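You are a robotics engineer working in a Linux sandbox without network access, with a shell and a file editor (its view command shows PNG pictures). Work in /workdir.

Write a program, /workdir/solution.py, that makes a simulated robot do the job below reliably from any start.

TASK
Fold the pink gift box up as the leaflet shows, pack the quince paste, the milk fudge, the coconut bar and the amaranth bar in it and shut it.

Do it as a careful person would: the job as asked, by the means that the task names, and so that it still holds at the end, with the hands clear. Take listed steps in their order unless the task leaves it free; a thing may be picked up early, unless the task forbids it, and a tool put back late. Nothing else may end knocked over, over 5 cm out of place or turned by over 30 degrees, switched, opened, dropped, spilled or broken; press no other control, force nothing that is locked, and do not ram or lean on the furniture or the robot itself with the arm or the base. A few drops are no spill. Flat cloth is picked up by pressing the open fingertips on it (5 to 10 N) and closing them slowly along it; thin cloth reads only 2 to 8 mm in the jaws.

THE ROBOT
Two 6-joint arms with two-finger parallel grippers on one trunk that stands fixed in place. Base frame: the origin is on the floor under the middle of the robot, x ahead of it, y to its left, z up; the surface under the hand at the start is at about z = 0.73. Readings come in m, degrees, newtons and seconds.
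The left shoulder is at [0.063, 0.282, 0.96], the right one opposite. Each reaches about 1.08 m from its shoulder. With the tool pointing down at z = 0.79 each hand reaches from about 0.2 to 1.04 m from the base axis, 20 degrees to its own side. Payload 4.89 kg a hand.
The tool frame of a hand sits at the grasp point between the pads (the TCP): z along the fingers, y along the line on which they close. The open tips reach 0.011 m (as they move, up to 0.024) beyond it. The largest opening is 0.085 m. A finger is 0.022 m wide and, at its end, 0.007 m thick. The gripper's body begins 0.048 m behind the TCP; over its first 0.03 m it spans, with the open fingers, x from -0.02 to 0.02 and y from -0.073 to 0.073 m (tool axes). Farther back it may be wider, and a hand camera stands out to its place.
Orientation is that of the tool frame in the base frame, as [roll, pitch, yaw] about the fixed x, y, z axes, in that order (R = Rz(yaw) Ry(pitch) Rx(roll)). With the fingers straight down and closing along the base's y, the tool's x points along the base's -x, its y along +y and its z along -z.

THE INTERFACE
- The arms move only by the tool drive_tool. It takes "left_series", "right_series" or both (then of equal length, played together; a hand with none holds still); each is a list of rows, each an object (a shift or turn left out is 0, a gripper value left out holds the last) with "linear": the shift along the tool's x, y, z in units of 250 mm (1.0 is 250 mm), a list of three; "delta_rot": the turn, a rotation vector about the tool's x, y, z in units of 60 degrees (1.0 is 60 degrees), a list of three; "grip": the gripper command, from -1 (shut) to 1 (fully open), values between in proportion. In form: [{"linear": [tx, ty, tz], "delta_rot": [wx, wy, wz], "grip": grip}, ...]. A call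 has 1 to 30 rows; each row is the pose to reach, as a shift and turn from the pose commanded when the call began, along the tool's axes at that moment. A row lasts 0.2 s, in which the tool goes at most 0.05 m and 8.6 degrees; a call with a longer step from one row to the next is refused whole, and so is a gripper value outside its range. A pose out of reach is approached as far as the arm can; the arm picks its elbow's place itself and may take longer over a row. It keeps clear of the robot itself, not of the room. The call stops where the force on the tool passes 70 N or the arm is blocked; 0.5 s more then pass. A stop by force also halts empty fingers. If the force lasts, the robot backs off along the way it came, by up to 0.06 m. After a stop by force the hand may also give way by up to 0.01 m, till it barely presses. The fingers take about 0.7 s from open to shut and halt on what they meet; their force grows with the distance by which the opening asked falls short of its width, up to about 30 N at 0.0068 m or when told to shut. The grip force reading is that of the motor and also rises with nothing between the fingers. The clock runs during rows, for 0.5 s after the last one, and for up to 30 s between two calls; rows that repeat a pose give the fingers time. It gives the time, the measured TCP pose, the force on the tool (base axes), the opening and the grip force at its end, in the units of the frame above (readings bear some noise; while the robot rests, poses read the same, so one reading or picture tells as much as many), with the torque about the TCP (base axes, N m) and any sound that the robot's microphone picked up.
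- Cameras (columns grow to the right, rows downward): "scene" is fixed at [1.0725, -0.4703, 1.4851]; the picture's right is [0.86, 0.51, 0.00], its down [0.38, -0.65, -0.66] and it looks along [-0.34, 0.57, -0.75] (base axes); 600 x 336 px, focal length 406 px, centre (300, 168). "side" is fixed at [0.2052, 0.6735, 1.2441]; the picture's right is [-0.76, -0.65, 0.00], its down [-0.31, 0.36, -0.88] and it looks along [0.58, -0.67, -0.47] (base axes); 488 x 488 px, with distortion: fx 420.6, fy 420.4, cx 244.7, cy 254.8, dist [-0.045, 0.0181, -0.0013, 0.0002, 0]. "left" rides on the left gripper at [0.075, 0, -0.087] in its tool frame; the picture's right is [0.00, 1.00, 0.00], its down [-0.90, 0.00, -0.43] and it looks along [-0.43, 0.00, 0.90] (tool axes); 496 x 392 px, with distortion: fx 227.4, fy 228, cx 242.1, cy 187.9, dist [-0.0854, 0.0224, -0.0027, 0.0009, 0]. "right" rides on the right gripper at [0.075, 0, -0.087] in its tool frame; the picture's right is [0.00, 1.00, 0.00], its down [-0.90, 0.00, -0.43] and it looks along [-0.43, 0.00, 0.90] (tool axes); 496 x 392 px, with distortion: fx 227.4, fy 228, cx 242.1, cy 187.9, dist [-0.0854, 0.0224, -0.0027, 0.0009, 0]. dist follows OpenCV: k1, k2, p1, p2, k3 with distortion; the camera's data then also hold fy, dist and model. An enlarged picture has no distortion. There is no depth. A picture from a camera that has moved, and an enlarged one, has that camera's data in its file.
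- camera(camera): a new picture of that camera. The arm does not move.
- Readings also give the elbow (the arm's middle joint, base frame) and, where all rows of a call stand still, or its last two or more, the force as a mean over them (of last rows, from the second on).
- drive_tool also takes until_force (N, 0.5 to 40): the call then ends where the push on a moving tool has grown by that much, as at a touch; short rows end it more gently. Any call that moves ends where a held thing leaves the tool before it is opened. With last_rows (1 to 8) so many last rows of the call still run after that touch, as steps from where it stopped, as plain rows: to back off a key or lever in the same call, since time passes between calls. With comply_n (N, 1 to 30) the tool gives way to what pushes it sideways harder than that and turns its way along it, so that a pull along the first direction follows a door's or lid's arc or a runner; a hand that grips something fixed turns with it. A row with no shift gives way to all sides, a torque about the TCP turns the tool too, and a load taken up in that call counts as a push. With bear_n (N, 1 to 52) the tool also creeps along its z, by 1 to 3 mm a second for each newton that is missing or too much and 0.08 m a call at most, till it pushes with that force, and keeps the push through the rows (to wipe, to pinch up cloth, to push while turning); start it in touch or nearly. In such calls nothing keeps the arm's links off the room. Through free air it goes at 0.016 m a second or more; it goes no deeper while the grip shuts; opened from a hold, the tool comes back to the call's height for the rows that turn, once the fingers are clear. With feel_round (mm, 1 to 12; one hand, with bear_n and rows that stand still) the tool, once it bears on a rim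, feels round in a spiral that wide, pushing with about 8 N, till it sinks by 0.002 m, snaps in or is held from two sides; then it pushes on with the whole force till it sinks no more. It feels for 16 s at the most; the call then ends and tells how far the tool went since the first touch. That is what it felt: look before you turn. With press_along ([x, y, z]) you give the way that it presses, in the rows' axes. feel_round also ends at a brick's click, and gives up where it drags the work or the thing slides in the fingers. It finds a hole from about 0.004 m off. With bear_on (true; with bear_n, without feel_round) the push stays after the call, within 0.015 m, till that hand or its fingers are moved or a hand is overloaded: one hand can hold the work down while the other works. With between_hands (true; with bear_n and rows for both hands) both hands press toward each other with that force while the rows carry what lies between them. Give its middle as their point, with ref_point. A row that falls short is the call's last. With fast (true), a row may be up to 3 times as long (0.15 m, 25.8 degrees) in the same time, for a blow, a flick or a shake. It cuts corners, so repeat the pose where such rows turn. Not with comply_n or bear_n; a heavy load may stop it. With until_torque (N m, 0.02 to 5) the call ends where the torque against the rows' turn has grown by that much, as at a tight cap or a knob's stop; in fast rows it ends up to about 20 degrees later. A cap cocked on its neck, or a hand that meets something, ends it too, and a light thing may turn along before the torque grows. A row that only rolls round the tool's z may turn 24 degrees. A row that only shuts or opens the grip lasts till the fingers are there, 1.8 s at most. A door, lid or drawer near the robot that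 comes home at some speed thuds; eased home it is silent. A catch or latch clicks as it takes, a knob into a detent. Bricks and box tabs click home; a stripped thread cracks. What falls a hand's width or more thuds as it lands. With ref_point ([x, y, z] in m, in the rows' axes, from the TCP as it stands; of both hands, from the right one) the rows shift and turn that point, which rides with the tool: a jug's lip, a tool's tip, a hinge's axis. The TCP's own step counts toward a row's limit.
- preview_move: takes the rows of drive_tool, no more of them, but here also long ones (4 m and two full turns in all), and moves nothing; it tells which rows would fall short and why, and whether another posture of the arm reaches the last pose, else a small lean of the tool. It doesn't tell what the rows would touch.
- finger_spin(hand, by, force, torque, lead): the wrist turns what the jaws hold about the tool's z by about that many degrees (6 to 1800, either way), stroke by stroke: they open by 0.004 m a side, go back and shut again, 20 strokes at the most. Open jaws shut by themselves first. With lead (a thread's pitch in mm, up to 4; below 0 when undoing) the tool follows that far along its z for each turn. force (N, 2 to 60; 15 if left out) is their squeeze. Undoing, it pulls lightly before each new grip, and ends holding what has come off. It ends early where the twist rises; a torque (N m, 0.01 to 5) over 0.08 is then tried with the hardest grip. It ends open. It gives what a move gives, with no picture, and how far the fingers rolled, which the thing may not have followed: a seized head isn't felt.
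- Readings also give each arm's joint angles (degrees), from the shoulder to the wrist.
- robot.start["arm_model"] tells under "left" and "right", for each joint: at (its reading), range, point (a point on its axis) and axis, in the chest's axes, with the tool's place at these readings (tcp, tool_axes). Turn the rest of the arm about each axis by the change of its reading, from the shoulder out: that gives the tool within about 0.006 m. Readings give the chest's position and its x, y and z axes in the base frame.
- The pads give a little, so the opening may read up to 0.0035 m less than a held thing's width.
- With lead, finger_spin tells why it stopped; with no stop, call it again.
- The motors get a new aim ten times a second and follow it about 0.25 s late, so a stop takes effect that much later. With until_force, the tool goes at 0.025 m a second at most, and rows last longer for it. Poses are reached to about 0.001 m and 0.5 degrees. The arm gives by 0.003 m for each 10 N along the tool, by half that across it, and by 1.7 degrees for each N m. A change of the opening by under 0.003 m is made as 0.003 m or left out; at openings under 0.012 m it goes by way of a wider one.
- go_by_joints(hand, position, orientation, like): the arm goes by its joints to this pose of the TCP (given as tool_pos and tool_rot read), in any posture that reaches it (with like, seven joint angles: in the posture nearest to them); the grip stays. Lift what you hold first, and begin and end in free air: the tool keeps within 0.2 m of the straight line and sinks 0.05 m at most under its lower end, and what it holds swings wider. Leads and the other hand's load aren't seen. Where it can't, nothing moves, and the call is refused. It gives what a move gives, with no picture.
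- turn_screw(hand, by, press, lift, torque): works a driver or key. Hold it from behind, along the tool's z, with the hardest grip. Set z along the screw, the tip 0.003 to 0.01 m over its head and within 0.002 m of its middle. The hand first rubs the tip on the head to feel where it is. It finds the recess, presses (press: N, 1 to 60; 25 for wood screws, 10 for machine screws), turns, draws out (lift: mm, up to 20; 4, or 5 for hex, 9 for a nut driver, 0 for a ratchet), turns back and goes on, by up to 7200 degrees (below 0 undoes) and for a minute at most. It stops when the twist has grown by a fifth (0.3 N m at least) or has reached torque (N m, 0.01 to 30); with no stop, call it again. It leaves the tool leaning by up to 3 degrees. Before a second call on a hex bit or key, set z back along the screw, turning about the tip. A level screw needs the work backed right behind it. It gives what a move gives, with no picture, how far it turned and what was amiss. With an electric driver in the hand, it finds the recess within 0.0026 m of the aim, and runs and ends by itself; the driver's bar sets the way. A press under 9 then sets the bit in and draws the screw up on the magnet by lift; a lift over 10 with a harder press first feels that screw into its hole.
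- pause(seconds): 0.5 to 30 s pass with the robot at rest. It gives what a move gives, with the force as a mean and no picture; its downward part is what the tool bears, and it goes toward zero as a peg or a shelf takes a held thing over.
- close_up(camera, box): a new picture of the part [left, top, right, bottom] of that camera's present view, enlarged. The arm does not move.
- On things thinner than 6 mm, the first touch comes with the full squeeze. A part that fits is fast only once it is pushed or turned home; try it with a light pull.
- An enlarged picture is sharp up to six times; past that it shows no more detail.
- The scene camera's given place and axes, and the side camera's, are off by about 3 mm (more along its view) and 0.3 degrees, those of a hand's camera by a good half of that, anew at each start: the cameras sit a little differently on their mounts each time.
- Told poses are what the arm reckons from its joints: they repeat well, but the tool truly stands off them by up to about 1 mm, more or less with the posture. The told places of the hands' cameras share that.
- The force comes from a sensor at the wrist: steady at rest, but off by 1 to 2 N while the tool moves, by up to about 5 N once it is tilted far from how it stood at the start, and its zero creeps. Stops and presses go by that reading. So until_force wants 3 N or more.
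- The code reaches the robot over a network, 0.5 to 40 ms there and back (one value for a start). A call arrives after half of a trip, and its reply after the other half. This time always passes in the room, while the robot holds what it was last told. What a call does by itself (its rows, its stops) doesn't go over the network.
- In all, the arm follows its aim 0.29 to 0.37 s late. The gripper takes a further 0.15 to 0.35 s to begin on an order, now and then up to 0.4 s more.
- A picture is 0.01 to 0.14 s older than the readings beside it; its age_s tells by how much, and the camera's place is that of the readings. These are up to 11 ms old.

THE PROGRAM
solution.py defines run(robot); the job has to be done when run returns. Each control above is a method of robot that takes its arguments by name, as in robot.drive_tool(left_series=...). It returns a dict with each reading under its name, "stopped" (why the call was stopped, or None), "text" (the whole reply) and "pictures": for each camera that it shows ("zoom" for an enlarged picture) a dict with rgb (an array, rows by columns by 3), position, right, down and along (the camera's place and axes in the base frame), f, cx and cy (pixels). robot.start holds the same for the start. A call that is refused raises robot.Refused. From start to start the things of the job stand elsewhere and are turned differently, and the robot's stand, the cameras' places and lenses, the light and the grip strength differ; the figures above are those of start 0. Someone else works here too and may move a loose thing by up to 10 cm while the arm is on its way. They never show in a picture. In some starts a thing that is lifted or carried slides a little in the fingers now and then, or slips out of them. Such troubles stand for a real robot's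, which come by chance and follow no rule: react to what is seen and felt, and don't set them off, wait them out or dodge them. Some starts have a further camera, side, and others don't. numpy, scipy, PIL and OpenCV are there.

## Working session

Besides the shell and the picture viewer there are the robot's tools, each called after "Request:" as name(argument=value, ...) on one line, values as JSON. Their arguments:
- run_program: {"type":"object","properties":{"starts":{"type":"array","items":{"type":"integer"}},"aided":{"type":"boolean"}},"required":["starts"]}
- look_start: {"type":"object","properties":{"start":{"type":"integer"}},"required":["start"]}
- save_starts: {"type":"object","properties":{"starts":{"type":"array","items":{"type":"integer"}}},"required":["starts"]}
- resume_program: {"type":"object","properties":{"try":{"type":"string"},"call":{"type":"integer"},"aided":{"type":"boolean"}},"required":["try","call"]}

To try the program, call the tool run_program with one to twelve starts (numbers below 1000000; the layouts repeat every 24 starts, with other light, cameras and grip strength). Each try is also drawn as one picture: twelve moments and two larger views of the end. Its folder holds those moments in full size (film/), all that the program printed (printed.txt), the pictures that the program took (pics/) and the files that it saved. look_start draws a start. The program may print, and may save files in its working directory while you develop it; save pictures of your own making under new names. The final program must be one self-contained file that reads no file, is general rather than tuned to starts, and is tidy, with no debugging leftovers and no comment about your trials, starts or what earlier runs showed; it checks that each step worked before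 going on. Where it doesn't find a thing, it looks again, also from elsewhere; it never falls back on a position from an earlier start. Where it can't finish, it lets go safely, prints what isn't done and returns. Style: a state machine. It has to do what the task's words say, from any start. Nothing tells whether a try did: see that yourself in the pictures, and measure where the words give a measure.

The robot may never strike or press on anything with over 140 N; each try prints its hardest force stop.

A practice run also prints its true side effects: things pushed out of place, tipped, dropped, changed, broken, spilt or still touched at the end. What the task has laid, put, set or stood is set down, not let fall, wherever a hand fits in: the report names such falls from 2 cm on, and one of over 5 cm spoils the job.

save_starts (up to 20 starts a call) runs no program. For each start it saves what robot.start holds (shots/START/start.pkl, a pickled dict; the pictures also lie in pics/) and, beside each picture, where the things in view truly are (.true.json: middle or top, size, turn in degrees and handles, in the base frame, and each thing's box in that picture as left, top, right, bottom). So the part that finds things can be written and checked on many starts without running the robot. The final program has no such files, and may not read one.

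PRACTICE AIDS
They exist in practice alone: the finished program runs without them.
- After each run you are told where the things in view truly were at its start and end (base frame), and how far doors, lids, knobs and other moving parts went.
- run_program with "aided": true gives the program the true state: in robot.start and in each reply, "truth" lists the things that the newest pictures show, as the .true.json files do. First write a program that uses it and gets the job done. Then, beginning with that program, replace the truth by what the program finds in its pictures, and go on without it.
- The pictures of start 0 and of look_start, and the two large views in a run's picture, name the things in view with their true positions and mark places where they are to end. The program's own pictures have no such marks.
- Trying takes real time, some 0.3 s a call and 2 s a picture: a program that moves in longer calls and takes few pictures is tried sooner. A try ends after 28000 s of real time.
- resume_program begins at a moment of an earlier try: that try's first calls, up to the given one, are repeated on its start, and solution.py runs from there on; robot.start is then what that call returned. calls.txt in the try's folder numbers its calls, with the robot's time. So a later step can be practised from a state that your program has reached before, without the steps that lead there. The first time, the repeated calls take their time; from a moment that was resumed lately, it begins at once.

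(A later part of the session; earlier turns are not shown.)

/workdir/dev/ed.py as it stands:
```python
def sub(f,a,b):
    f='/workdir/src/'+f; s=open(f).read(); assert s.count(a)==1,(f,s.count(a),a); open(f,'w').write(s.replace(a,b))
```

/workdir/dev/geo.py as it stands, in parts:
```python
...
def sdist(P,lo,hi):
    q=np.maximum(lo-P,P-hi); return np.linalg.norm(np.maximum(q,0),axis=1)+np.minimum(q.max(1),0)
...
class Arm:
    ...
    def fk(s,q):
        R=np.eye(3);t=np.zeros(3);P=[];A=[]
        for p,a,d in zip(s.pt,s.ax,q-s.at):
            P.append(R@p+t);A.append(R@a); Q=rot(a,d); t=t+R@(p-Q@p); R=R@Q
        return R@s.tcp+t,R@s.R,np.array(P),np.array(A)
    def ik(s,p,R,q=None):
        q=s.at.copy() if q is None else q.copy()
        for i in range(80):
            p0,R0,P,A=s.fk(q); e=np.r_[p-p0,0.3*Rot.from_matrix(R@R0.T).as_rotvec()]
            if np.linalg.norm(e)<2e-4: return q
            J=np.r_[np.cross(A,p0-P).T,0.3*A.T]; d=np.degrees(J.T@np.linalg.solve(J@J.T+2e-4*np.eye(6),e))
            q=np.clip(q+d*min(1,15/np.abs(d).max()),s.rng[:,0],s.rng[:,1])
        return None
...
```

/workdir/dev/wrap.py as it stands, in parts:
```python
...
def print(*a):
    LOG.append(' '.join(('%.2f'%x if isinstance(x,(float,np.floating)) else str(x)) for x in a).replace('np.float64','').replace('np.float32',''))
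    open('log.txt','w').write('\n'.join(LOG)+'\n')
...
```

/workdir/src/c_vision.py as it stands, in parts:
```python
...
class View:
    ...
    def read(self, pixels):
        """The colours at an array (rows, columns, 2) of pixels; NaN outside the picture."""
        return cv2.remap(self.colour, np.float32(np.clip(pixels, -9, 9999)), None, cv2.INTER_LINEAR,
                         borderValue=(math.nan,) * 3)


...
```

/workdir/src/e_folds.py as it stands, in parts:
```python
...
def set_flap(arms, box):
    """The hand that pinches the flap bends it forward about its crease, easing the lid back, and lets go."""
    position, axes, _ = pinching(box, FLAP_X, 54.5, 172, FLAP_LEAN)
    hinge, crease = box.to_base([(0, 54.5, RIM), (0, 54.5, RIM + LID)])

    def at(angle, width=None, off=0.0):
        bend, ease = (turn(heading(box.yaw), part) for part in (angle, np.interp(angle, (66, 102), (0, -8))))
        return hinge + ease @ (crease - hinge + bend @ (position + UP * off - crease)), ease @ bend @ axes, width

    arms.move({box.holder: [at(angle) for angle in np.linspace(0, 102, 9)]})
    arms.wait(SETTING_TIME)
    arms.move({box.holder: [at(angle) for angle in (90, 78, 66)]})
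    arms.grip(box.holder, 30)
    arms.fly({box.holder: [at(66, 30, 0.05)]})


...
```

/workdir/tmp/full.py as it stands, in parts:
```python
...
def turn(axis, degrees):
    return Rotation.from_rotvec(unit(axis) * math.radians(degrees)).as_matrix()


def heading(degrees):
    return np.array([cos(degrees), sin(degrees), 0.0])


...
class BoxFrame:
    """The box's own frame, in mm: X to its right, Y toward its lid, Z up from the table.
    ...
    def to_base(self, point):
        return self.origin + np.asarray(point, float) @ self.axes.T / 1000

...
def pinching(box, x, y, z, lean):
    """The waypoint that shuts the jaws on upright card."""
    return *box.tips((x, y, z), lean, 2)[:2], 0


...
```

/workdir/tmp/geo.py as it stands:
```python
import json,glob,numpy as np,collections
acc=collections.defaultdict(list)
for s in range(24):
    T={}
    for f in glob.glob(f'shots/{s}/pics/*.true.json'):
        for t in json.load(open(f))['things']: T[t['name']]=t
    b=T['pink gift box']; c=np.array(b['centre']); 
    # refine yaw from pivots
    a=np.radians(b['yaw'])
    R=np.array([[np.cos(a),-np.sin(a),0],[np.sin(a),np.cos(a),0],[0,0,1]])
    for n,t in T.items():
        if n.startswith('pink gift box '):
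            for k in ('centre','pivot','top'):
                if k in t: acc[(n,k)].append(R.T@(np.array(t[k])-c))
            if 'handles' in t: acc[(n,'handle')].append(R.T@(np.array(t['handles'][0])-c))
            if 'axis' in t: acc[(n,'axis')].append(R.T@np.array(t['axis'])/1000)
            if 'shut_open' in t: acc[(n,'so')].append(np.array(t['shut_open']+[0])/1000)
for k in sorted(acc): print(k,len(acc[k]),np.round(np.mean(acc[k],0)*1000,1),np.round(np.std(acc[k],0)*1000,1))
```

View /workdir/tmp/a.png

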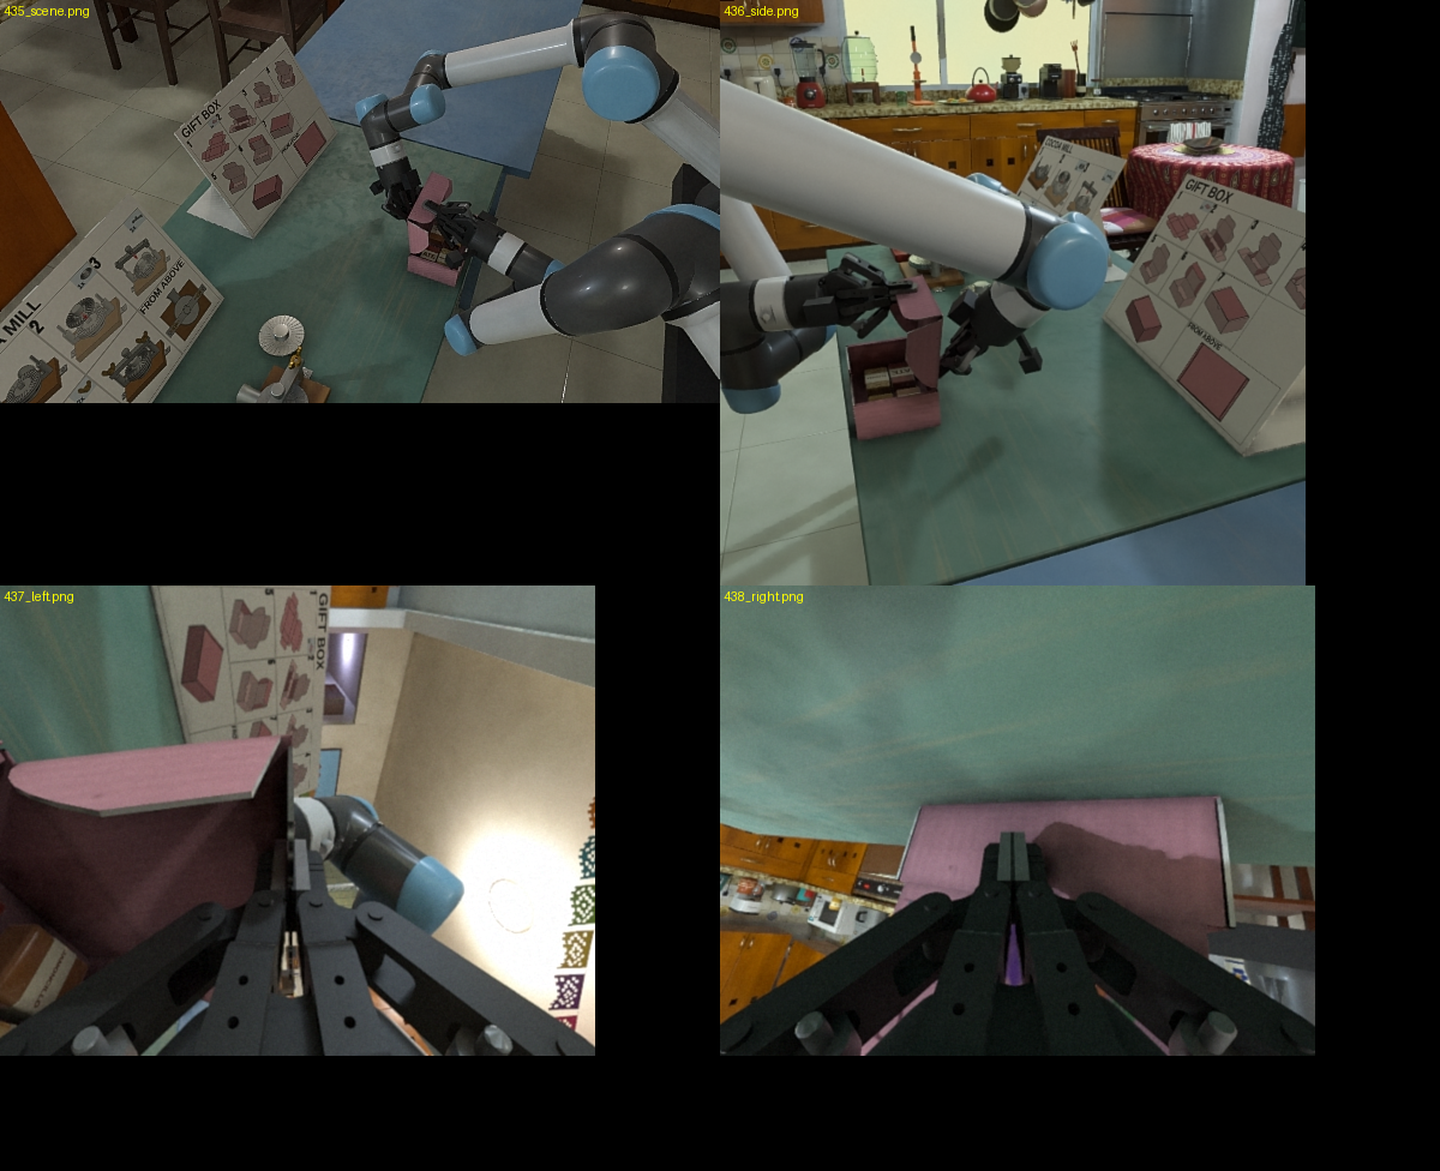

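```bash
cd /workdir && ls dev tmp | head -150; grep -l -i 'def ik\|def fk' dev/*.py tmp/*.py 2>/dev/null
```

```text
dev:
an.py
an2.py
b.sh
chk.py
dbg.py
e1.py
e10.py
e11.py
e12.py
e2.py
e3.py
e4.py
e5.py
e6.py
e7.py
e8.py
e9.py
ed.py
ev.py
ex.py
ext.py
f1.py
f2.py
f3.py
geo.py
last.sh
lg.sh
lib0.py
lib1.py
mont.py
plan.py
r.py
s1.py
seq.py
sq.py
sw.py
swt.py
t54.py
t67.py
t68.py
trk.py
vis0.py
vt.py
wrap.py
x.py
x1.py
x2.py
x50.py
x51.py
x52.py
x53.py
x54.py
x55.py
x58.py
x59.py
x60.py
x61.py
x62.py
x63.py
x64.py
x65.py
x65a.py
x66a.py
x68a.py
x69.py
x69a.py

tmp:
a.png
b.png
d1.py
d2.py
d3.py
d4.py
d5.py
d6.py
d7.py
full.py
geo.py
keep.py
o.py
scenes0.png
scenes1.png
dev/geo.py
```

```bash
cd /workdir && cat dev/geo.py | head -120; echo ------; cat dev/chk.py | head -80
```

```text
"""offline geometry: blank, gripper, arms, clearance, drawing"""
import numpy as np, math, cv2, pickle
from scipy.spatial.transform import Rotation as Rot
from scipy.spatial import cKDTree
np.set_printoptions(suppress=True,linewidth=200,precision=1)
def rot(axis,deg):
    axis=np.asarray(axis,float); return Rot.from_rotvec(axis/np.linalg.norm(axis)*math.radians(deg)).as_matrix()
def unit(v): v=np.asarray(v,float); return v/np.linalg.norm(v)
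def frame(z,x):
    z=unit(z); x=np.asarray(x,float); x=unit(x-z*(x@z)); return np.column_stack([x,np.cross(z,x),z])
def rect(x0,x1,y0,y1): return [(x0,y0),(x1,y0),(x1,y1),(x0,y1)]
def arc(cx,cy,r,a0,a1,n=5): return [(cx+r*math.cos(math.radians(a)),cy+r*math.sin(math.radians(a))) for a in np.linspace(a0,a1,n)]
PAN={'base':(None,None,None,rect(-85.85,85.85,-53.4,53.4)),
 'front':('base',(0,-53.4),(0,-1),[(-83.4,-53.4),(-83.4,-105.7)]+arc(0,-105.7,11,180,0,7)+[(83.4,-105.7),(83.4,-53.4)]),
 'back':('base',(0,53.4),(0,1),rect(-83.4,83.4,53.4,105.8)),
 'lid':('back',(0,105.8),(0,1),rect(-77.8,77.8,105.8,210.3)),
 'flap':('lid',(0,210.3),(0,1),[(73.6,210.3)]+arc(49.6,232.7,24,0,90)+arc(-49.6,232.7,24,90,180)+[(-73.6,210.3)])}
for s,n in((1,'R'),(-1,'L')):
    m=lambda pts,t=1:[(s*x,t*y) for x,y in pts]
    ear=[(83.4,55.5),(129,56),(132.7,59.7),(132.7,88),(108,102),(83.4,104)]
    PAN['fear'+n]=('front',(s*83.4,0),(s,0),m(ear,-1)); PAN['bear'+n]=('back',(s*83.4,0),(s,0),m(ear))
    PAN['outer'+n]=('base',(s*85.85,0),(s,0),m(rect(85.85,137.8,-54.3,54.3)))
    PAN['top'+n]=('outer'+n,(s*137.8,0),(s,0),m(rect(137.8,142.65,-51.5,51.5)))
    half=[(142.65,51.3),(192.8,48.2),(192.8,37.5),(194.6,37.5),(194.6,18.5),(192.8,18.5)]
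    PAN['inner'+n]=('top'+n,(s*142.65,0),(s,0),m(half)+m(half[::-1],-1))
    PAN['wing'+n]=('lid',(s*77.8,0),(s,0),m([(77.8,107.8),(85,108.8),(92,112.7),(99.5,119),(107,128.5),(114,140),(121.5,152),(121.5,189.5),(77.8,205.5)]))
def frames(ang):
    F={}
    for n,(par,pv,out,poly) in PAN.items():
        if par is None: F[n]=(np.eye(3),np.array([0,0,0.8])); continue
        R,t=F[par]; Q=rot(np.cross((*out,0),(0,0,1)),ang.get(n,0)); p=np.array((*pv,0.))
        F[n]=(R@Q,t+R@(p-Q@p))
    return F
def polys(ang):
    F=frames(ang); return {n:np.array([(*p,0) for p in PAN[n][3]])@F[n][0].T+F[n][1] for n in PAN}
_S={}
def samples(n):
    if n not in _S:
        P=np.array(PAN[n][3],np.float32); lo=P.min(0);hi=P.max(0)
        g=[(x,y,0) for x in np.arange(lo[0],hi[0],3) for y in np.arange(lo[1],hi[1],3) if cv2.pointPolygonTest(P,(float(x),float(y)),False)>0]
        for a,b in zip(P,np.roll(P,-1,0)):
            k=int(np.linalg.norm(b-a)/1.5)+1; g+=[(*(a+(b-a)*i/k),0) for i in range(k)]
        _S[n]=np.array(g,float)
    return _S[n]
def reach(w): return 24.3-(58-math.sqrt(58**2-(w/2-5)**2))
def gboxes(w=0):
    """boxes in the tool frame, origin at the tip"""
    r=reach(w); h=w/2; B=[]
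    for s in(1,-1):
        yy=lambda a,b:sorted((s*a,s*b))
        B.append(('pad',(-11,11),yy(h,h+6.5),(-37.5,0)))
        B.append(('sup',(-7.5,7.5),yy(h+5,h+13),(-40,-6.5)))
        k=w/85
        steps=[(-38,-44,h+2,h+26),(-44,-52,h*0.8+3,h*0.93+33),(-52,-62,h*0.6+3,h*0.75+42),(-62,-72,h*0.4+3,h*0.55+51),(-72,-82,0,h*0.35+60)]
        for z1,z0,y0,y1 in steps: B.append(('link',(-14,14) if z1>-45 else (-19.5,19.5),yy(y0,min(75,y1)),(z0,z1)))
    B.append(('knuck',(-19.5,19.5),(-63-8*k,63+8*k),(-r-75,-82)))
    B.append(('palm',(-30,30),(-50,50),(-r-100,-r-75)))
    B.append(('body',(-37.5,37.5),(-37.5,37.5),(-r-190,-r-100)))
    B.append(('box',(-55,-32),(-15,15),(-r-122,-r-85)))
    B.append(('cam',(60,100),(-20,20),(-r-120,-r-78)))
    B.append(('brk',(30,70),(-15,15),(-r-125,-r-105)))
    B.append(('wrist',(-50,50),(-50,50),(-r-300,-r-190)))
    return [(n,np.array([x[0],y[0],z[0]]),np.array([x[1],y[1],z[1]])) for n,x,y,z in B]
def sdist(P,lo,hi):
    q=np.maximum(lo-P,P-hi); return np.linalg.norm(np.maximum(q,0),axis=1)+np.minimum(q.max(1),0)
def gpts(w):
    out=[]
    for n,lo,hi in gboxes(w):
        ax=[np.linspace(lo[i],hi[i],max(2,int((hi[i]-lo[i])/7)+1)) for i in range(3)]
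        G=np.stack(np.meshgrid(*ax),-1).reshape(-1,3); out.append((n,G[((G==lo)|(G==hi)).any(1)]))
    return out
def clear(tip,R,w,ang,lim=8):
    """list of (distance, gripper part, panel) under lim; box frame mm"""
    F=frames(ang); o=[]
    for n in PAN:
        P=(samples(n)@F[n][0].T+F[n][1]-tip)@R
        d={}
        for g,lo,hi in gboxes(w): d[g]=min(d.get(g,1e9),sdist(P,lo,hi).min()-0.8)
        o+=[(round(v,1),g,n) for g,v in d.items() if v<lim]
    d={}
    for g,P in gpts(w): d[g]=min(d.get(g,1e9),(P@R.T+tip)[:,2].min())
    o+=[(round(v,1),g,'table') for g,v in d.items() if v<lim]
    return [(float(a),b,c) for a,b,c in sorted(o)]
def between(A,B):
    best=(1e9,)
    for g,P in gpts(A[2]):
        Q=(P@A[1].T+A[0]-B[0])@B[1]
        for g2,lo,hi in gboxes(B[2]): best=min(best,(round(float(sdist(Q,lo,hi).min()),1),g,g2))
    return best
def draw(ang,tools,views=((0,-1,0.05),(1,0,0.05),(0.001,-0.001,1),(0.6,-1,0.7)),scale=1.1,size=(480,400),centre=(0,0,110)):
    faces=[(p,(200,170,240) if n!='base' else (170,140,210)) for n,p in polys(ang).items()]
    for tip,R,w in tools:
        for n,lo,hi in gboxes(w):
            C=np.array([[(lo,hi)[i][0],(lo,hi)[j][1],(lo,hi)[k][2]] for i in(0,1) for j in(0,1) for k in(0,1)])@R.T+tip
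            for f in((0,1,3,2),(4,5,7,6),(0,1,5,4),(2,3,7,6),(0,2,6,4),(1,3,7,5)): faces.append((C[list(f)],(90,200,90) if n=='cam' else(140,140,140)))
    ims=[]
    for v in views:
        v=unit(v); r=unit(np.cross((0,0,1),v)); u=np.cross(v,r); im=np.full((size[1],size[0],3),255,np.uint8)
        for P,c in sorted(faces,key=lambda f:f[0].mean(0)@v):
            q=np.int32(np.c_[(P-centre)@r*scale+size[0]/2,-(P-centre)@u*scale+size[1]/2]*8)
            o=im.copy(); cv2.fillPoly(o,[q],c,cv2.LINE_AA,3); im=cv2.addWeighted(o,.6,im,.4,0); cv2.polylines(im,[q],True,(0,0,0),1,cv2.LINE_AA,3)
        ims.append(im)
    return np.hstack(ims)
class Arm:
    def __init__(s,start,h):
        m=start['arm_model'][h]; k=[0,1,3,4,5,6]; C=np.array(start['chest axes']).T; c=np.array(start['chest position'])
        s.at=np.array(m['at'])[k]; s.rng=np.array(m['range'])[k]; s.pt=np.array(m['point'])[k]@C.T+c; s.ax=np.array(m['axis'])[k]@C.T
        s.tcp=C@m['tcp']+c; s.R=C@np.array(m['tool_axes']).T
    def fk(s,q):
        R=np.eye(3);t=np.zeros(3);P=[];A=[]
        for p,a,d in zip(s.pt,s.ax,q-s.at):
            P.append(R@p+t);A.append(R@a); Q=rot(a,d); t=t+R@(p-Q@p); R=R@Q
        return R@s.tcp+t,R@s.R,np.array(P),np.array(A)
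    def ik(s,p,R,q=None):
        q=s.at.copy() if q is None else q.copy()
        for i in range(80):
            p0,R0,P,A=s.fk(q); e=np.r_[p-p0,0.3*Rot.from_matrix(R@R0.T).as_rotvec()]
            if np.linalg.norm(e)<2e-4: return q
            J=np.r_[np.cross(A,p0-P).T,0.3*A.T]; d=np.degrees(J.T@np.linalg.solve(J@J.T+2e-4*np.eye(6),e))
            q=np.clip(q+d*min(1,15/np.abs(d).max()),s.rng[:,0],s.rng[:,1])
------
"""dry run of the fold motions against the offline geometry: chk.py [limit] [x_e y_e dy]"""
import sys,glob,traceback; sys.path.insert(0,'/workdir/dev')
import geo, numpy as np
from scipy.spatial.transform import Rotation as Rot
for f in sorted(glob.glob('/workdir/src/[a-e]_*.py')): exec(compile(open(f).read(),f,'exec'))
LIM=float(sys.argv[1]) if len(sys.argv)>1 else 6
XE,YE,DY=map(float,sys.argv[2:5]) if len(sys.argv)>4 else (570,-339,335)
CARDCHK=len(sys.argv)<=4
def world(Q):
    """distance of base points (mm) from the furniture"""
    b=lambda lo,hi:geo.sdist(Q,np.array(lo,float),np.array(hi,float))
    return {'table':b((XE,YE,600),(XE+700,YE+1000,730)),'blue':b((XE-75,YE-900,650),(XE+700,YE,731)),'mill':b((XE+160,YE+720,700),(XE+300,YE+900,850)),
     'disc':b((XE+255,YE+615,700),(XE+345,YE+705,755)),'leaf':((XE+410-Q[:,0])*0.87+(Q[:,2]-730)*0.5)}
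LOW=[]
class Fake:
    def __init__(s):
        s.p={'left':np.array([.6,.3,1.05]),'right':np.array([.6,-.3,1.05])}; s.R={h:attitude(0,0,180) for h in s.p}; s.w={h:0. for h in s.p}; s.t=0
        s.ang={}; s.active=(); s.box=None; s.q={h:None for h in s.p}; s.start=s.read(); s.n=0; s.links={}
    def read(s):
        r={'time':s.t,'stopped':None,'text':'','pictures':{}}
        for h in s.p: r.update({h+'_tool_pos':s.p[h].copy(),h+'_tool_rot':Rot.from_matrix(s.R[h]).as_euler('xyz',degrees=True),h+'_ft_force':[0,0,0],h+'_ft_torque':[0,0,0],h+'_gripper_width':s.w[h]/1000,h+'_grip_force':0})
        return r
    def tool(s,h):
        B=turn(UP,s.box.yaw); R=B.T@s.R[h]
        return (B.T@(s.p[h]-s.box.origin)*1000+R[:,2]*geo.reach(s.w[h]),R,s.w[h])
    def drive_tool(s,**kw):
        s.n+=1; ser={h:kw[h+'_series'] for h in s.p if h+'_series' in kw}; p0=dict(s.p);R0=dict(s.R); worst={}
        F=geo.frames(s.ang); C={n:(geo.samples(n)@F[n][0].T+F[n][1])[::2] for n in geo.PAN if n not in s.active and np.abs(F[n][0]-np.eye(3)).max()>1e-6}
        def note(k,v,i):
            if v<worst.get(k,(1e9,))[0]: worst[k]=(v,i)
        N=len(next(iter(ser.values())))
        for i in range(N):
            pa=dict(s.p);Ra=dict(s.R); pb={};Rb={}
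            for h,rows in ser.items():
                row=rows[i]; pb[h]=p0[h]+R0[h]@np.array(row['linear'])*0.25; Rb[h]=R0[h]@Rot.from_rotvec(np.array(row['delta_rot'])*60,degrees=True).as_matrix()
                if 'grip' in row: s.w[h]=(row['grip']+1)*42.5
            k=max(1,int(max(np.linalg.norm(pb[h]-pa[h]) for h in ser)/0.012)) if CARDCHK else 1
            for j in range(1,k+1):
                for h in ser: s.p[h]=pa[h]+(pb[h]-pa[h])*j/k; s.R[h]=Ra[h]@Rot.from_rotvec(Rot.from_matrix(Ra[h].T@Rb[h]).as_rotvec()*j/k).as_matrix()
                for h in ser:
                    tip,R,w=s.tool(h); G=geo.gboxes(w)
                    if CARDCHK:
                      for n,P in C.items():
                        Q=(P-tip)@R
                        if np.abs(Q[:,:2]).max(1).min()>120: continue
                        for g,lo,hi in G: note((h[0],n),geo.sdist(Q,lo,hi).min()-0.8,(i,g))
                    for g,P in geo.gpts(w):
                        Q=s.box.facing(1).to_base(P@R.T+tip)*1000
                        if j==k: LOW.append(np.c_[Q[Q[:,2]<730+60]-(XE+21,YE+DY,730),np.full((Q[:,2]<730+60).sum(),s.n)])
                        for n,d in world(Q).items():
                            if not(n=='table' and g in('pad','sup') and d.min()>0): note((h[0],n),d.min()-(0 if n=='table' else 10),(i,g))
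            if CARDCHK: b=geo.between(s.tool('left'),s.tool('right')); note(('both',''),b[0]-6,(i,b[1],b[2]))
            for h in ser:
                q=geo.ARM[h].ik(s.p[h],s.R[h],s.q[h])
                if q is None: note((h[0],'IK'),-1,(i,)); continue
                s.q[h]=q; P=geo.ARM[h].fk(q)[2]*1000; ax=s.p[h]*1000+s.R[h][:,2]*((P[4]-s.p[h]*1000)@s.R[h][:,2])
                note((h[0],'limit'),min((q-geo.ARM[h].rng[:,0]).min(),(geo.ARM[h].rng[:,1]-q).min()),(i,int(np.minimum(q-geo.ARM[h].rng[:,0],geo.ARM[h].rng[:,1]-q).argmin())))
                note((h[0],'sing'),abs(np.sin(np.radians(q[4])))*57-10,(i,))
                s.links[h]=L=np.vstack([np.linspace(a,b,6) for a,b in((P[2],P[3]),(P[3],P[4]),(P[4],ax))])
                for n,d in world(L).items(): note((h[0],'arm-'+n),d.min()-58-10,(i,int(d.argmin())))
                if C: note((h[0],'arm-card'),np.linalg.norm(s.box.facing(1).from_base(L/1000)[:,None]-np.vstack(list(C.values()))[::9],axis=2).min()-58,(i,))
            if len(s.links)==2: note(('arms',''),np.linalg.norm(s.links['left'][:,None]-s.links['right'],axis=2).min()-116-10,(i,))
        s.t+=0.2*N+0.5
        bad=[f"{k[0]}:{k[1]} {v[0]:.0f}{v[1]}" for k,v in worst.items() if v[0]<LIM]
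        if bad:
            fr=[f for f in traceback.extract_stack() if '/src/' in f.filename and f.name not in('move','fly','grip','bear','run')]
            print(f"{s.n} {'/'.join(f'{f.name}:{f.lineno}' for f in fr)} N={N}",'; '.join(bad).replace("'",''))
        return s.read()
    def pause(s,seconds): s.t+=seconds; return s.read()
fake=Fake(); a=Arms(fake); fake.box=b=BoxFrame(((XE+21)/1000,(YE+DY)/1000,.73),-90); L=b.facing(-1)
def st(bb,*active,**ang):
    m=lambda n:n.replace('*','R' if bb.side>0 else 'L').replace('_','R' if bb.side>0 else 'L')
    fake.active=[m(n) for n in active]; fake.ang.update({m(k):v for k,v in ang.items()})
def look(bb): a.fly({bb.worker:[bb.tips((190,10,180),(33,0,-90))]})
exec(open('/workdir/dev/seq.py').read())
print('calls',fake.n,'time',round(fake.t)); np.save('/tmp/low.npy',np.vstack(LOW))
```

```bash
cd /workdir && sed -n 120,140p dev/geo.py; cat dev/seq.py; cat > tmp/fl.py <<'P'
import sys,glob; sys.path.insert(0,'/workdir/dev')
import geo, numpy as np
for f in sorted(glob.glob('/workdir/src/[a-e]_*.py')): exec(compile(open(f).read(),f,'exec'))
A=geo.ARM['left']; q=np.array([36.7,68.5,84.4,247.5,111.9,-92.6]); p,R,P,ax=A.fk(q); print(p*1000); print(P*1000); print(ax)
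P
python3 tmp/fl.py; grep -m1 site runs/070_start23/log.txt;  for s in 13 15 20 22 30 31 32 33 34; do grep -m1 -o 'site \[.*\] -\?1' runs/070_start$s/log.txt; done
```

```text
            q=np.clip(q+d*min(1,15/np.abs(d).max()),s.rng[:,0],s.rng[:,1])
        return None
t=lambda d:math.tan(math.radians(d))
def lean(tilt,az,cam):
    """tool whose body leans by tilt toward azimuth az (deg, box frame), camera toward azimuth cam"""
    a=math.radians(az); c=math.radians(cam)
    Q=rot((-math.sin(a),math.cos(a),0),tilt)
    return Q@frame((0,0,-1),(math.cos(c),math.sin(c),0))
def lowest(R,w=0):
    C=np.array([(x,y,0) for x in(-11,11) for y in(-6.5-w/2,6.5+w/2)])@R.T
    k=C[:,2]<C[:,2].min()+0.05; return C[k].mean(0)
def cloud(angs,skip=('base',),step=2):
    return np.vstack([(samples(n)@F[n][0].T+F[n][1])[::step] for F in map(frames,angs) for n in PAN if n not in skip and np.abs(F[n][0]-np.eye(3)).max()>1e-6])
def gap(tip,R,w,C,skip=()):
    P=(C-tip)@R; return min(sdist(P,lo,hi).min() for g,lo,hi in gboxes(w) if g not in skip)-0.8
def floor(tip,R,w,skip=('pad','sup')):
    return min((tip[2]+np.minimum(R[2]*lo,R[2]*hi).sum()) for g,lo,hi in gboxes(w) if g not in skip)-1.6
def far(R,d,w=0):
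    C=np.array([(x,y,0) for x in(-11,11) for y in(-6.5-w/2,6.5+w/2)])@R.T; s=C@unit(d); return C[s>s.max()-0.3].mean(0)
START=pickle.load(open('/workdir/shots/7/start.pkl','rb')); ARM={h:Arm(START,h) for h in('left','right')}
def joints(h,tip,R,site=(0.65,-0.068,-104),w=0):
import os
if os.environ.get('M'): b,L=L,b
lift_lid(a,b); set_back_wall(a,b); st(b,back=85); look(b)
a.lift_off(b.holder); press_base(a,b,-40,2,(25,180,-90)); set_front_wall(a,b); st(b,front=85); look(b)
st(b,'front'); pinch_front_wall(a,L); st(b,front=90); a.lift_off(b.holder); a.fly({L.worker:[L.tips((90,0,110),(25,0,-90))]})
for bb in (L,b):
    st(bb,'fear*'); set_front_ear(a,bb); st(bb,'bear*',fear_=90); set_back_ear(a,bb); st(bb,bear_=90); look(bb)
    if bb is L: st(b,'front'); pinch_front_wall(a,b); release_front_wall(a,L)
st(b,'back','lid','flap','wing*'); nudge_upright(a,b,18); st(b,back=86,lid=2); look(b)
for bb in (b,L):
    st(bb,'fear*','bear*'); wrap_side_wall(a,bb); press_side_wall(a,bb); st(bb,outer_=90,top_=90,inner_=90); look(bb)
    if bb is b: st(b,'front'); pinch_front_wall(a,L); release_front_wall(a,b)
st(b,*geo.PAN); fake.box=b=BoxFrame(b.origin+(0.043,0,0),-90,b.side); L=b.facing(-b.side); slide_box(a,L); st(b,'front',back=90,lid=0); release_front_wall(a,L)
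look(b)
for bb in (L,b):
    st(bb,'flap'); pinch_flap(a,bb); st(bb,'flap','wing*'); set_wing(a,bb); st(bb,'flap',wing_=84); look(bb)
    if bb is L: release_flap(a,bb)
back_box(a,L); set_flap(a,b); st(b,flap=58)
st(b,'lid','flap','wingR','wingL'); tuck_flap(a,L,0,58); leave_back(a,L); press_lid(a,L); look(L)
[667.2 -87.2 884.5]
[[  60.1  419.9  960. ]
 [ -22.4  309.2  960. ]
 [ 372.9  178.  1115.8]
 [ 516.1   71.1  766.8]
 [ 440.2  -30.6  766.8]
 [ 530.2  -51.2  873.9]]
[[ 0.   0.  -1. ]
 [ 0.6  0.8  0. ]
 [ 0.6  0.8  0. ]
 [-0.6 -0.8 -0. ]
 [-0.1  0.   1. ]
 [-1.   0.3 -0.1]]
#2 SURVEY 13s 790,-79,-50.8 e(0,0,1) site [ 594. -115.] 1 coc0.71e1 qui0.65e4 mil0.46e3 ama0.34e6
site [592. -20.] 1
site [640. -85.] 1
site [592. -20.] 1
site [640.   0.] 1
site [592. -20.] 1
site [592. -20.] 1
site [642. -80.] 1
site [544. -20.] 1
site [ 593. -100.] 1
```

```bash
cd /workdir && cat > tmp/fl.py <<'P'
import sys,glob; sys.path.insert(0,'/workdir/dev')
import geo, numpy as np
for f in sorted(glob.glob('/workdir/src/[a-e]_*.py')): exec(compile(open(f).read(),f,'exec'))
def housing(P,ax):
    a=-ax[3]; u=np.cross(a,UP); t=np.radians(np.arange(0,360,10))
    ring=lambda c,r:c+r*(np.cos(t)[:,None]*u+np.sin(t)[:,None]*UP)
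    return np.vstack([ring(P[3]*1000+a*s,41) for s in (-60,-127,0,30,56)])
def clear(xe,y,tilt,bend,ease,x=-22):
    box=BoxFrame((xe+0.064,y,.73),-90.5,1); A=geo.ARM['left']; q=None
    position,axes,_=pinching(box,x,54.5,172,(tilt,180,180)); hinge,crease=box.to_base([(0,54.5,RIM),(0,54.5,RIM+LID)])
    for angle in np.linspace(0,bend,9):
        b,e=(turn(heading(box.yaw),p) for p in (angle,np.interp(angle,(66,bend),(0,ease))))
        q=A.ik(hinge+e@(crease-hinge+b@(position-crease)),e@b@axes,q)
        if q is None: return np.nan
    p,R,P,ax=A.fk(q)
    return geo.sdist(housing(P,ax),np.array([xe*1000,-900,600]),np.array([2000,900,730.])).min()
for tilt,bend,ease in ((14,102,-8),(14,102,-11),(14,102,-14),(14,99,-8),(14,99,-10),(5,102,-8),(0,102,-8),(22,102,-8)):
    print(tilt,bend,ease,*[np.array([clear(xe,y,tilt,bend,ease) for y in (-.15,-.116,-.08,-.02,.025)]).round() for xe in (.523,.572,.621)])
P
python3 tmp/fl.py; grep -h -o 'site \[.*\] -\?1' runs/06[0-7]_start*/log.txt | sort | uniq -c | awk '{print $0}' | head -60; grep -h 'FLAP' runs/070_start*/log.txt runs/067_start*/log.txt | cut -d' ' -f6-
```

```text
14 102 -8 [-0.  3.  7. 16. 26.] [ 3.  7. 11. 22. 32.] [ 7. 10. 16. 27. 37.]
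14 102 -11 [11. 13. 17. 25. 35.] [14. 17. 21. 30. 40.] [17. 20. 25. 35. 45.]
14 102 -14 [24. 26. 28. 35. 44.] [26. 28. 32. 40. 49.] [28. 31. 35. 44. 53.]
14 99 -8 [14. 16. 20. 29. 39.] [17. 20. 25. 35. 44.] [20. 24. 29. 39. 49.]
14 99 -10 [22. 24. 28. 36. 45.] [25. 28. 31. 40. 50.] [28. 31. 36. 45. 54.]
5 102 -8 [-1.  2.  4. 12. 21.] [ 2.  5.  9. 18. 27.] [ 6.  9. 14. 23. 32.]
0 102 -8 [-1. -0.  2.  9. 17.] [ 2.  3.  7. 15. 23.] [ 4.  7. 11. 20. 28.]
22 102 -8 [ 0.  2.  6. 17. 29.] [ 2.  5. 10. 22. 34.] [ 5.  9. 15. 27. 38.]
      1 site [ 640. -120.] 1
      8 site [542.   0.] 1
      1 site [590.   0.] 1
      4 site [592.   0.] 1
      1 site [592. -15.] 1
      9 site [592. -20.] 1
      1 site [592. -45.] 1
      2 site [640.   0.] 1
      1 site [640. -45.] 1
      2 site [640. -85.] 1
      3 site [640. -90.] 1
      1 site [642.  60.] -1
      4 site [642.  80.] -1
      2 site [642.  85.] -1
      1 site [642. -85.] 1
f=56/?
l=6/-0 f=52/?
l=0/-1 f=56/?
l=6/-0 f=52/?
l=0/-1 f=56/?
f=60/?
l=6/-0 f=52/?
l=6/-0 f=52/?
l=6/-0 f=52/?
f=56/?
f=60/?
f=68/?
l=6/-1 f=52/?
l=6/-1 f=52/?
l=6/-1 f=52/?
l=6/-1 f=52/?
l=0/-4 f=60/?
l=6/-0 f=52/?
```

```bash
cd /workdir && ls -d runs/0[5-7]*_start*/ | wc -l; for f in $(grep -l 'slipped' runs/*/log.txt); do echo "== $f"; grep -B3 -A2 'slipped' $f | cut -c1-210 | head -12; done 2>/dev/null | head -120; echo; grep -l '#.* LID' runs/*/log.txt | wc -l
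```

```text
98
== runs/049_start10/log.txt
   pick 51 qui l 34 18 w=29.7 F=1.3 ([0.919, 0.088, 0.739], 30.0) [-0. -1.]
   ! 52 park/carry row 1 (left hand): the held thing left the tool l:z0.782 w29.7 F1.2
#38 PARK 73s 688,-106,-84.1 e(-1,-0,0)
PARK: the sweet has slipped out of the fingers
#54 RECOVER 77s 688,-106,-84.1 e(-1,-0,0)
   ! 57 survey/views_from_above  heard: thud
== runs/052_start8/log.txt
   pick 336 coc r 58 6 w=57.9 F=6.3 ([0.75, -0.302, 0.739], 3.0) [ 2. -1.]
   ! 337 pack/carry row 16 (right hand): the held thing left the tool r:z0.794 w54.9 F0.0
#321 PACK 522s 684,-26,-90.6 e(1,1,1)
PACK: the sweet has slipped out of the fingers
#337 RECOVER 533s 684,-26,-90.6 e(1,1,1)
#343 SURVEY 538s 684,-26,-90.6 e(1,1,1)
== runs/067_start22/log.txt
#33 SURVEY 48s 771,-98,-99.0 e(-1,-0,0)
   pick 51 ama l 58 6 w=54.7 F=9.0 ([0.752, 0.155, 0.739], -65.0) [-2. -1.]
#38 PARK 74s 771,-98,-99.0 e(-1,-0,0)
PARK: the sweet has slipped out of the fingers
   ! 55 free_hands/put_back row 1 (left hand): the held thing left the tool l:z0.785 w51.7 F0.0
#54 RECOVER 85s 771,-98,-99.0 e(-1,-0,0)

37
```

```bash
cd /workdir && python3 - <<'P'
import sys; sys.path.insert(0,'dev')
from ed import sub
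sub('e_folds.py','''    """The hand that pinches the flap bends it forward about its crease, easing the lid back, and lets go."""
''','''    """The hand that pinches the flap bends it forward about its crease and lets go.

    It eases the lid back meanwhile, so that the hand turns no further than level and the arm stays off the table."""
''')
sub('e_folds.py','np.interp(angle, (66, 102), (0, -8))','np.interp(angle, (66, 100), (0, -10))')
sub('e_folds.py','np.linspace(0, 102, 9)','np.linspace(0, 100, 9)')
P
cp -r src src_before_tidy; awk 'length>120{print FILENAME":"FNR": "length}' src/*.py | wc -l; awk 'length>120{print FILENAME":"FNR": "$0}' src/*.py
python3 - <<'P'
import ast,glob,collections
src=''.join(open(f).read() for f in sorted(glob.glob('/workdir/src/[a-g]_*.py')))
t=ast.parse(src); use=collections.Counter()
for n in ast.walk(t):
    if isinstance(n,ast.Name) and isinstance(n.ctx,ast.Load): use[n.id]+=1
    if isinstance(n,ast.Attribute) and isinstance(n.ctx,ast.Load): use[n.attr]+=1
for n in ast.walk(t):
    if isinstance(n,(ast.FunctionDef,ast.ClassDef)) and not use[n.name] and not n.name.startswith('__'): print('def',n.name)
    if isinstance(n,ast.Name) and isinstance(n.ctx,ast.Store) and not use[n.id]: print('var',n.id)
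    if isinstance(n,ast.Attribute) and isinstance(n.ctx,ast.Store) and not use[n.attr]: print('attr',n.attr)
    if isinstance(n,ast.FunctionDef):
        names={m.id for m in ast.walk(n) if isinstance(m,ast.Name) and isinstance(m.ctx,ast.Load)}
        for a in n.args.args:
            if a.arg not in names and a.arg!='self': print('arg',n.name,a.arg)
        for m in ast.walk(n):
            if isinstance(m,ast.Name) and isinstance(m.ctx,ast.Store) and m.id not in names and m.id!='_': print('local',n.name,m.id)
P
grep -n 'hinges' src/c_vision.py | head; grep -n 'fit_box(' src/*.py
```

```text
44
src/a_core.py:139:                 return self.move({hand: series[row:] for hand, series in steps.items()}, stride, swing, watch, **options)
src/a_core.py:174:             self.move({hand: [(back, axes, None), (np.r_[back[:2], max(back[2], TABLE_HEIGHT + 0.26)], axes, None)]}, stride=25)
src/a_core.py:224:         return self.tips(np.asarray(point, float) - push * (tip_corners(attitude(*lean), width) @ push).max(), lean, width)
src/c_vision.py:37:         self.whole = {hand: (View(hand, arms.robot.camera(camera=hand)["pictures"][hand]), *arms.pose(hand)) for hand in HANDS}
src/c_vision.py:123:         contrast = sum(filtered(red, shape) - filtered(red, grown(shape, 6) & ~shape) for red, shape in zip(redness, shapes))
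src/c_vision.py:187:     points, beside = (np.vstack(list(folded(box, angles, {name: edge[0] + out * edge[1] for name, edge in EDGES.items()})
src/c_vision.py:201:     cover = cv2.remap(coverage(view, box, angles), across(np.array([-4.0, 2.5, 5.0])), None, cv2.INTER_NEAREST, borderValue=2)
src/c_vision.py:209:     weights = np.maximum(drop - drop.max(1, keepdims=True) * 0.6, 0) * (abs(np.arange(drop.shape[1]) - peak[:, None]) < 7)
src/c_vision.py:226:         return pose, {**angles, **dict(zip(hinges, values[3:]))}, dict(zip(hands, values[3 + len(hinges):].reshape(-1, 6)))
src/c_vision.py:231:         return np.concatenate([np.sum((view.project(points[found], moved.get(view.hand)) - pixels[found]) * normals[found], 1)
src/d_scene.py:19:         photo = cv2.medianBlur(np.nan_to_num(blend([self.grid.photo(view, box.origin[2]) for view in views]), nan=9.0), 5)
src/d_scene.py:33:             votes = np.bincount(np.int32(rows - slope * self.grid.y[:-7] / self.grid.step + 200.5).ravel(), step.ravel())
src/d_scene.py:44:         return self.behind_edge & (filtered(np.float32(self.bare | ~self.behind_edge), abs(distance - 0.041) < 0.006) > 0.55)
src/d_scene.py:49: TINTS = {"quince paste": (0.68, 0.36), "milk fudge": (0.30, 0.42), "coconut bar": (0.21, 0.99), "amaranth bar": (0.12, 0.32)}
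src/e_folds.py:13: LID_LIFT = ((10, 7, 121, 61, (52, 5, -90), 10), (18, 14, 121, 61, (52, 8, -90), 10), (27, 21, 121, 60, (52, 15, -90), 9),
src/e_folds.py:14:             (36, 28, 120, 59, (52, 25, -90), 7), (45, 35, 118, 58, (52, 38, -90), 4), (55, 42, 115, 58, (52, 50, -90), 0),
src/e_folds.py:42:     point = np.array([x, HALF_DEPTH + WALL * cos(wall) + along * cos(angle), CARD / 2 + WALL * sin(wall) + along * sin(angle)])
src/e_folds.py:65:     arms.fly({box.worker: [box.tips((180, 130, 90), (50, 40, -90)), behind_lid(box, wall, lid, along, 55, (52, 52, -90), 10)]})
src/e_folds.py:86:     arms.move({box.worker: [at(angle) for angle in (-35, -20, 0, 15, 30, 45, 60, 75, 90, 105, 120, 135, 146, 156)]}, stride=20)
src/e_folds.py:110:     arms.fly({box.holder: [box.tips((PINCH_X - 19, -55, 66), PINCH_LEAN, 24), box.tips((-150, -60, 125), PINCH_LEAN, 24)]})
src/e_folds.py:171:         return inner_finger(box, point, (35, np.interp(angle, (25, 80), (-25, -10)), -90), np.interp(angle, (25, 70), (0, 54)))
src/e_folds.py:182:     arms.move({box.worker: [laying(100, 43), laying(112, 46), inner_finger(box, (38, y, 28), UPRIGHT, 54), *astride]}, stride=6)
src/e_folds.py:187:     arms.move({box.worker: [box.tips((80, WALL_Y, 20), UPRIGHT, 36), box.tips((78, WALL_Y, 8), UPRIGHT, 22)]}, stride=12)
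src/e_folds.py:214:     arms.fly({box.holder: [box.tips((FLAP_X - 13, 55, 228), FLAP_LEAN, 30), box.tips((-180, 10, 230), (25, 180, -130), 30)]})
src/e_folds.py:257:     """One finger draws the lid down by the flap; with the other on the lid, it steers the flap in behind the front wall."""
src/e_folds.py:283:     arms.move({box.worker: [at(*station) for station in ((71, 20), (75, 8), (81, -4), (87, -10), (91.5, -12))]}, stride=8)
src/f_moves.py:65:         faults[frame.worker] = (stretch > ARM_REACH - 0.02) | (np.minimum(table.inland(starts), table.inland(ends)) < 25)
src/f_moves.py:84:     arms.move({hand: [(pose.to_base(first.from_base(position)), pose.axes @ first.axes.T @ axes, None) for pose in poses]
src/f_moves.py:115:         return np.vstack([footprint(self, -73, 73, -25 - self.tilt, 20), footprint(self, -22, 22, -100 - 2 * self.tilt, 0)])
src/f_moves.py:124:     yaws = [(wrapped(sweet.yaw + 90 * (span < SWEET_LENGTH) + half + 90) - 90, span) for span in spans for half in (0, 180)]
src/f_moves.py:159:     """Sets the sweet on the table under the hand. If it seems to be gone, the fingers open just clear of where it may lie."""
src/f_moves.py:195:     arms.fly({grip.hand: [in_box(grip, box, 28, row - 5, 60, 11), box.tips((SLOT_X, -5, 125), (6, -90, -90), SWEET_LENGTH + 5)]})
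src/g_job.py:72:         return [hinge for hinge, least in STEPS[step].items() if hinge.startswith(hand) and self.angles.get(hinge, 0) < least]
src/g_job.py:104:         self.arms.fly({hand: [(np.array([x, way * y, z]), attitude(0, 0, 180), OPENING)] for hand, way in zip(HANDS, (1, -1))})
src/g_job.py:107:             corners = [(x, way * side, TABLE_HEIGHT) for x, side in ((0.47, 0.55), (0.47, -0.1), (1.12, 0.6), (1.12, -0.1))]
src/g_job.py:167:         free = grid.paint([footprint(box, -64, 64, -37, 37)]) & ~grid.paint(sweet.outline() for sweet in self.packed.values())
src/g_job.py:168:         self.arms.fly({box.worker: [box.tips(point, (0, 0, -90), OPENING) for point in ((120, -20, 170), (0, 15, 240))]})
src/g_job.py:188:         self.arms.fly({box.worker: [box.tips(*STAND_BY)] for box in (self.site, self.site.mirror()) if box.worker in (hands or HANDS)})
src/g_job.py:215:         return self.grid.gauge(self.grid.paint(sweet.outline() for other, sweet in self.sweets.items() if other != name))
src/g_job.py:243:                 if folding and busy(sweet.outline()) < 8 or not all(self.packing_grip(name, tilt) for tilt in PACKING_TILTS)]
src/g_job.py:246:         sweet, neighbours, box, things = self.sweets[name], self.neighbours(name), self.standing_ground(), self.other_things()
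src/g_job.py:255:         busy, neighbours, box, things = self.busy_ground(), self.neighbours(name), self.standing_ground(), self.other_things()
src/g_job.py:257:         spots = np.dstack([self.grid.x, self.grid.y, np.full_like(self.grid.x, TABLE_HEIGHT)])[::3, ::3][self.table.bare[::3, ::3]]
src/g_job.py:327:         self.table.bare |= grown(self.grid.paint(sweet.outline() for sweet in self.sweets.values()), 9) & self.table.behind_edge
def run
def force
def survey
def park
def drag
def back_wall
def front_wall
def side_walls
def slide
def pack
def wings
def recover
def give_up
var _
var FLAT
var _
var _
var _
var _
var _
var _
var _
var _
var _
var _
var _
var _
var _
var _
var _
var _
var _
147:    """The setting of some hinges under which the box's shape covers the pink in the views best."""
215:def fit_box(views, box, angles, hinges=(), mounts=None, reaches=(14, 7, 4, 3)):
216:    """Fits the box's pose, the hinges named and, if given, the cameras' mounts to the silhouette in the views.
221:    start = np.r_[0, 0, 0, [angles[name] for name in hinges], np.zeros(6 * len(hands))]
222:    spread = np.r_[30, 30, 10, [10] * len(hinges), [1.5, 1.5, 2, 0.2, 0.2, 0.2] * len(hands)]
226:        return pose, {**angles, **dict(zip(hinges, values[3:]))}, dict(zip(hands, values[3 + len(hinges):].reshape(-1, 6)))
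250:    """The corners of all panels under each of these settings of the hinges."""
src/c_vision.py:215:def fit_box(views, box, angles, hinges=(), mounts=None, reaches=(14, 7, 4, 3)):
src/g_job.py:116:        box, _, agreement = fit_box(views, box, self.angles)
src/g_job.py:128:        self.box = fit_box(views, self.box, {}, mounts=self.eyes.mounts)[0]
src/g_job.py:134:        box, _, agreement = fit_box(views, self.box, self.angles)
```

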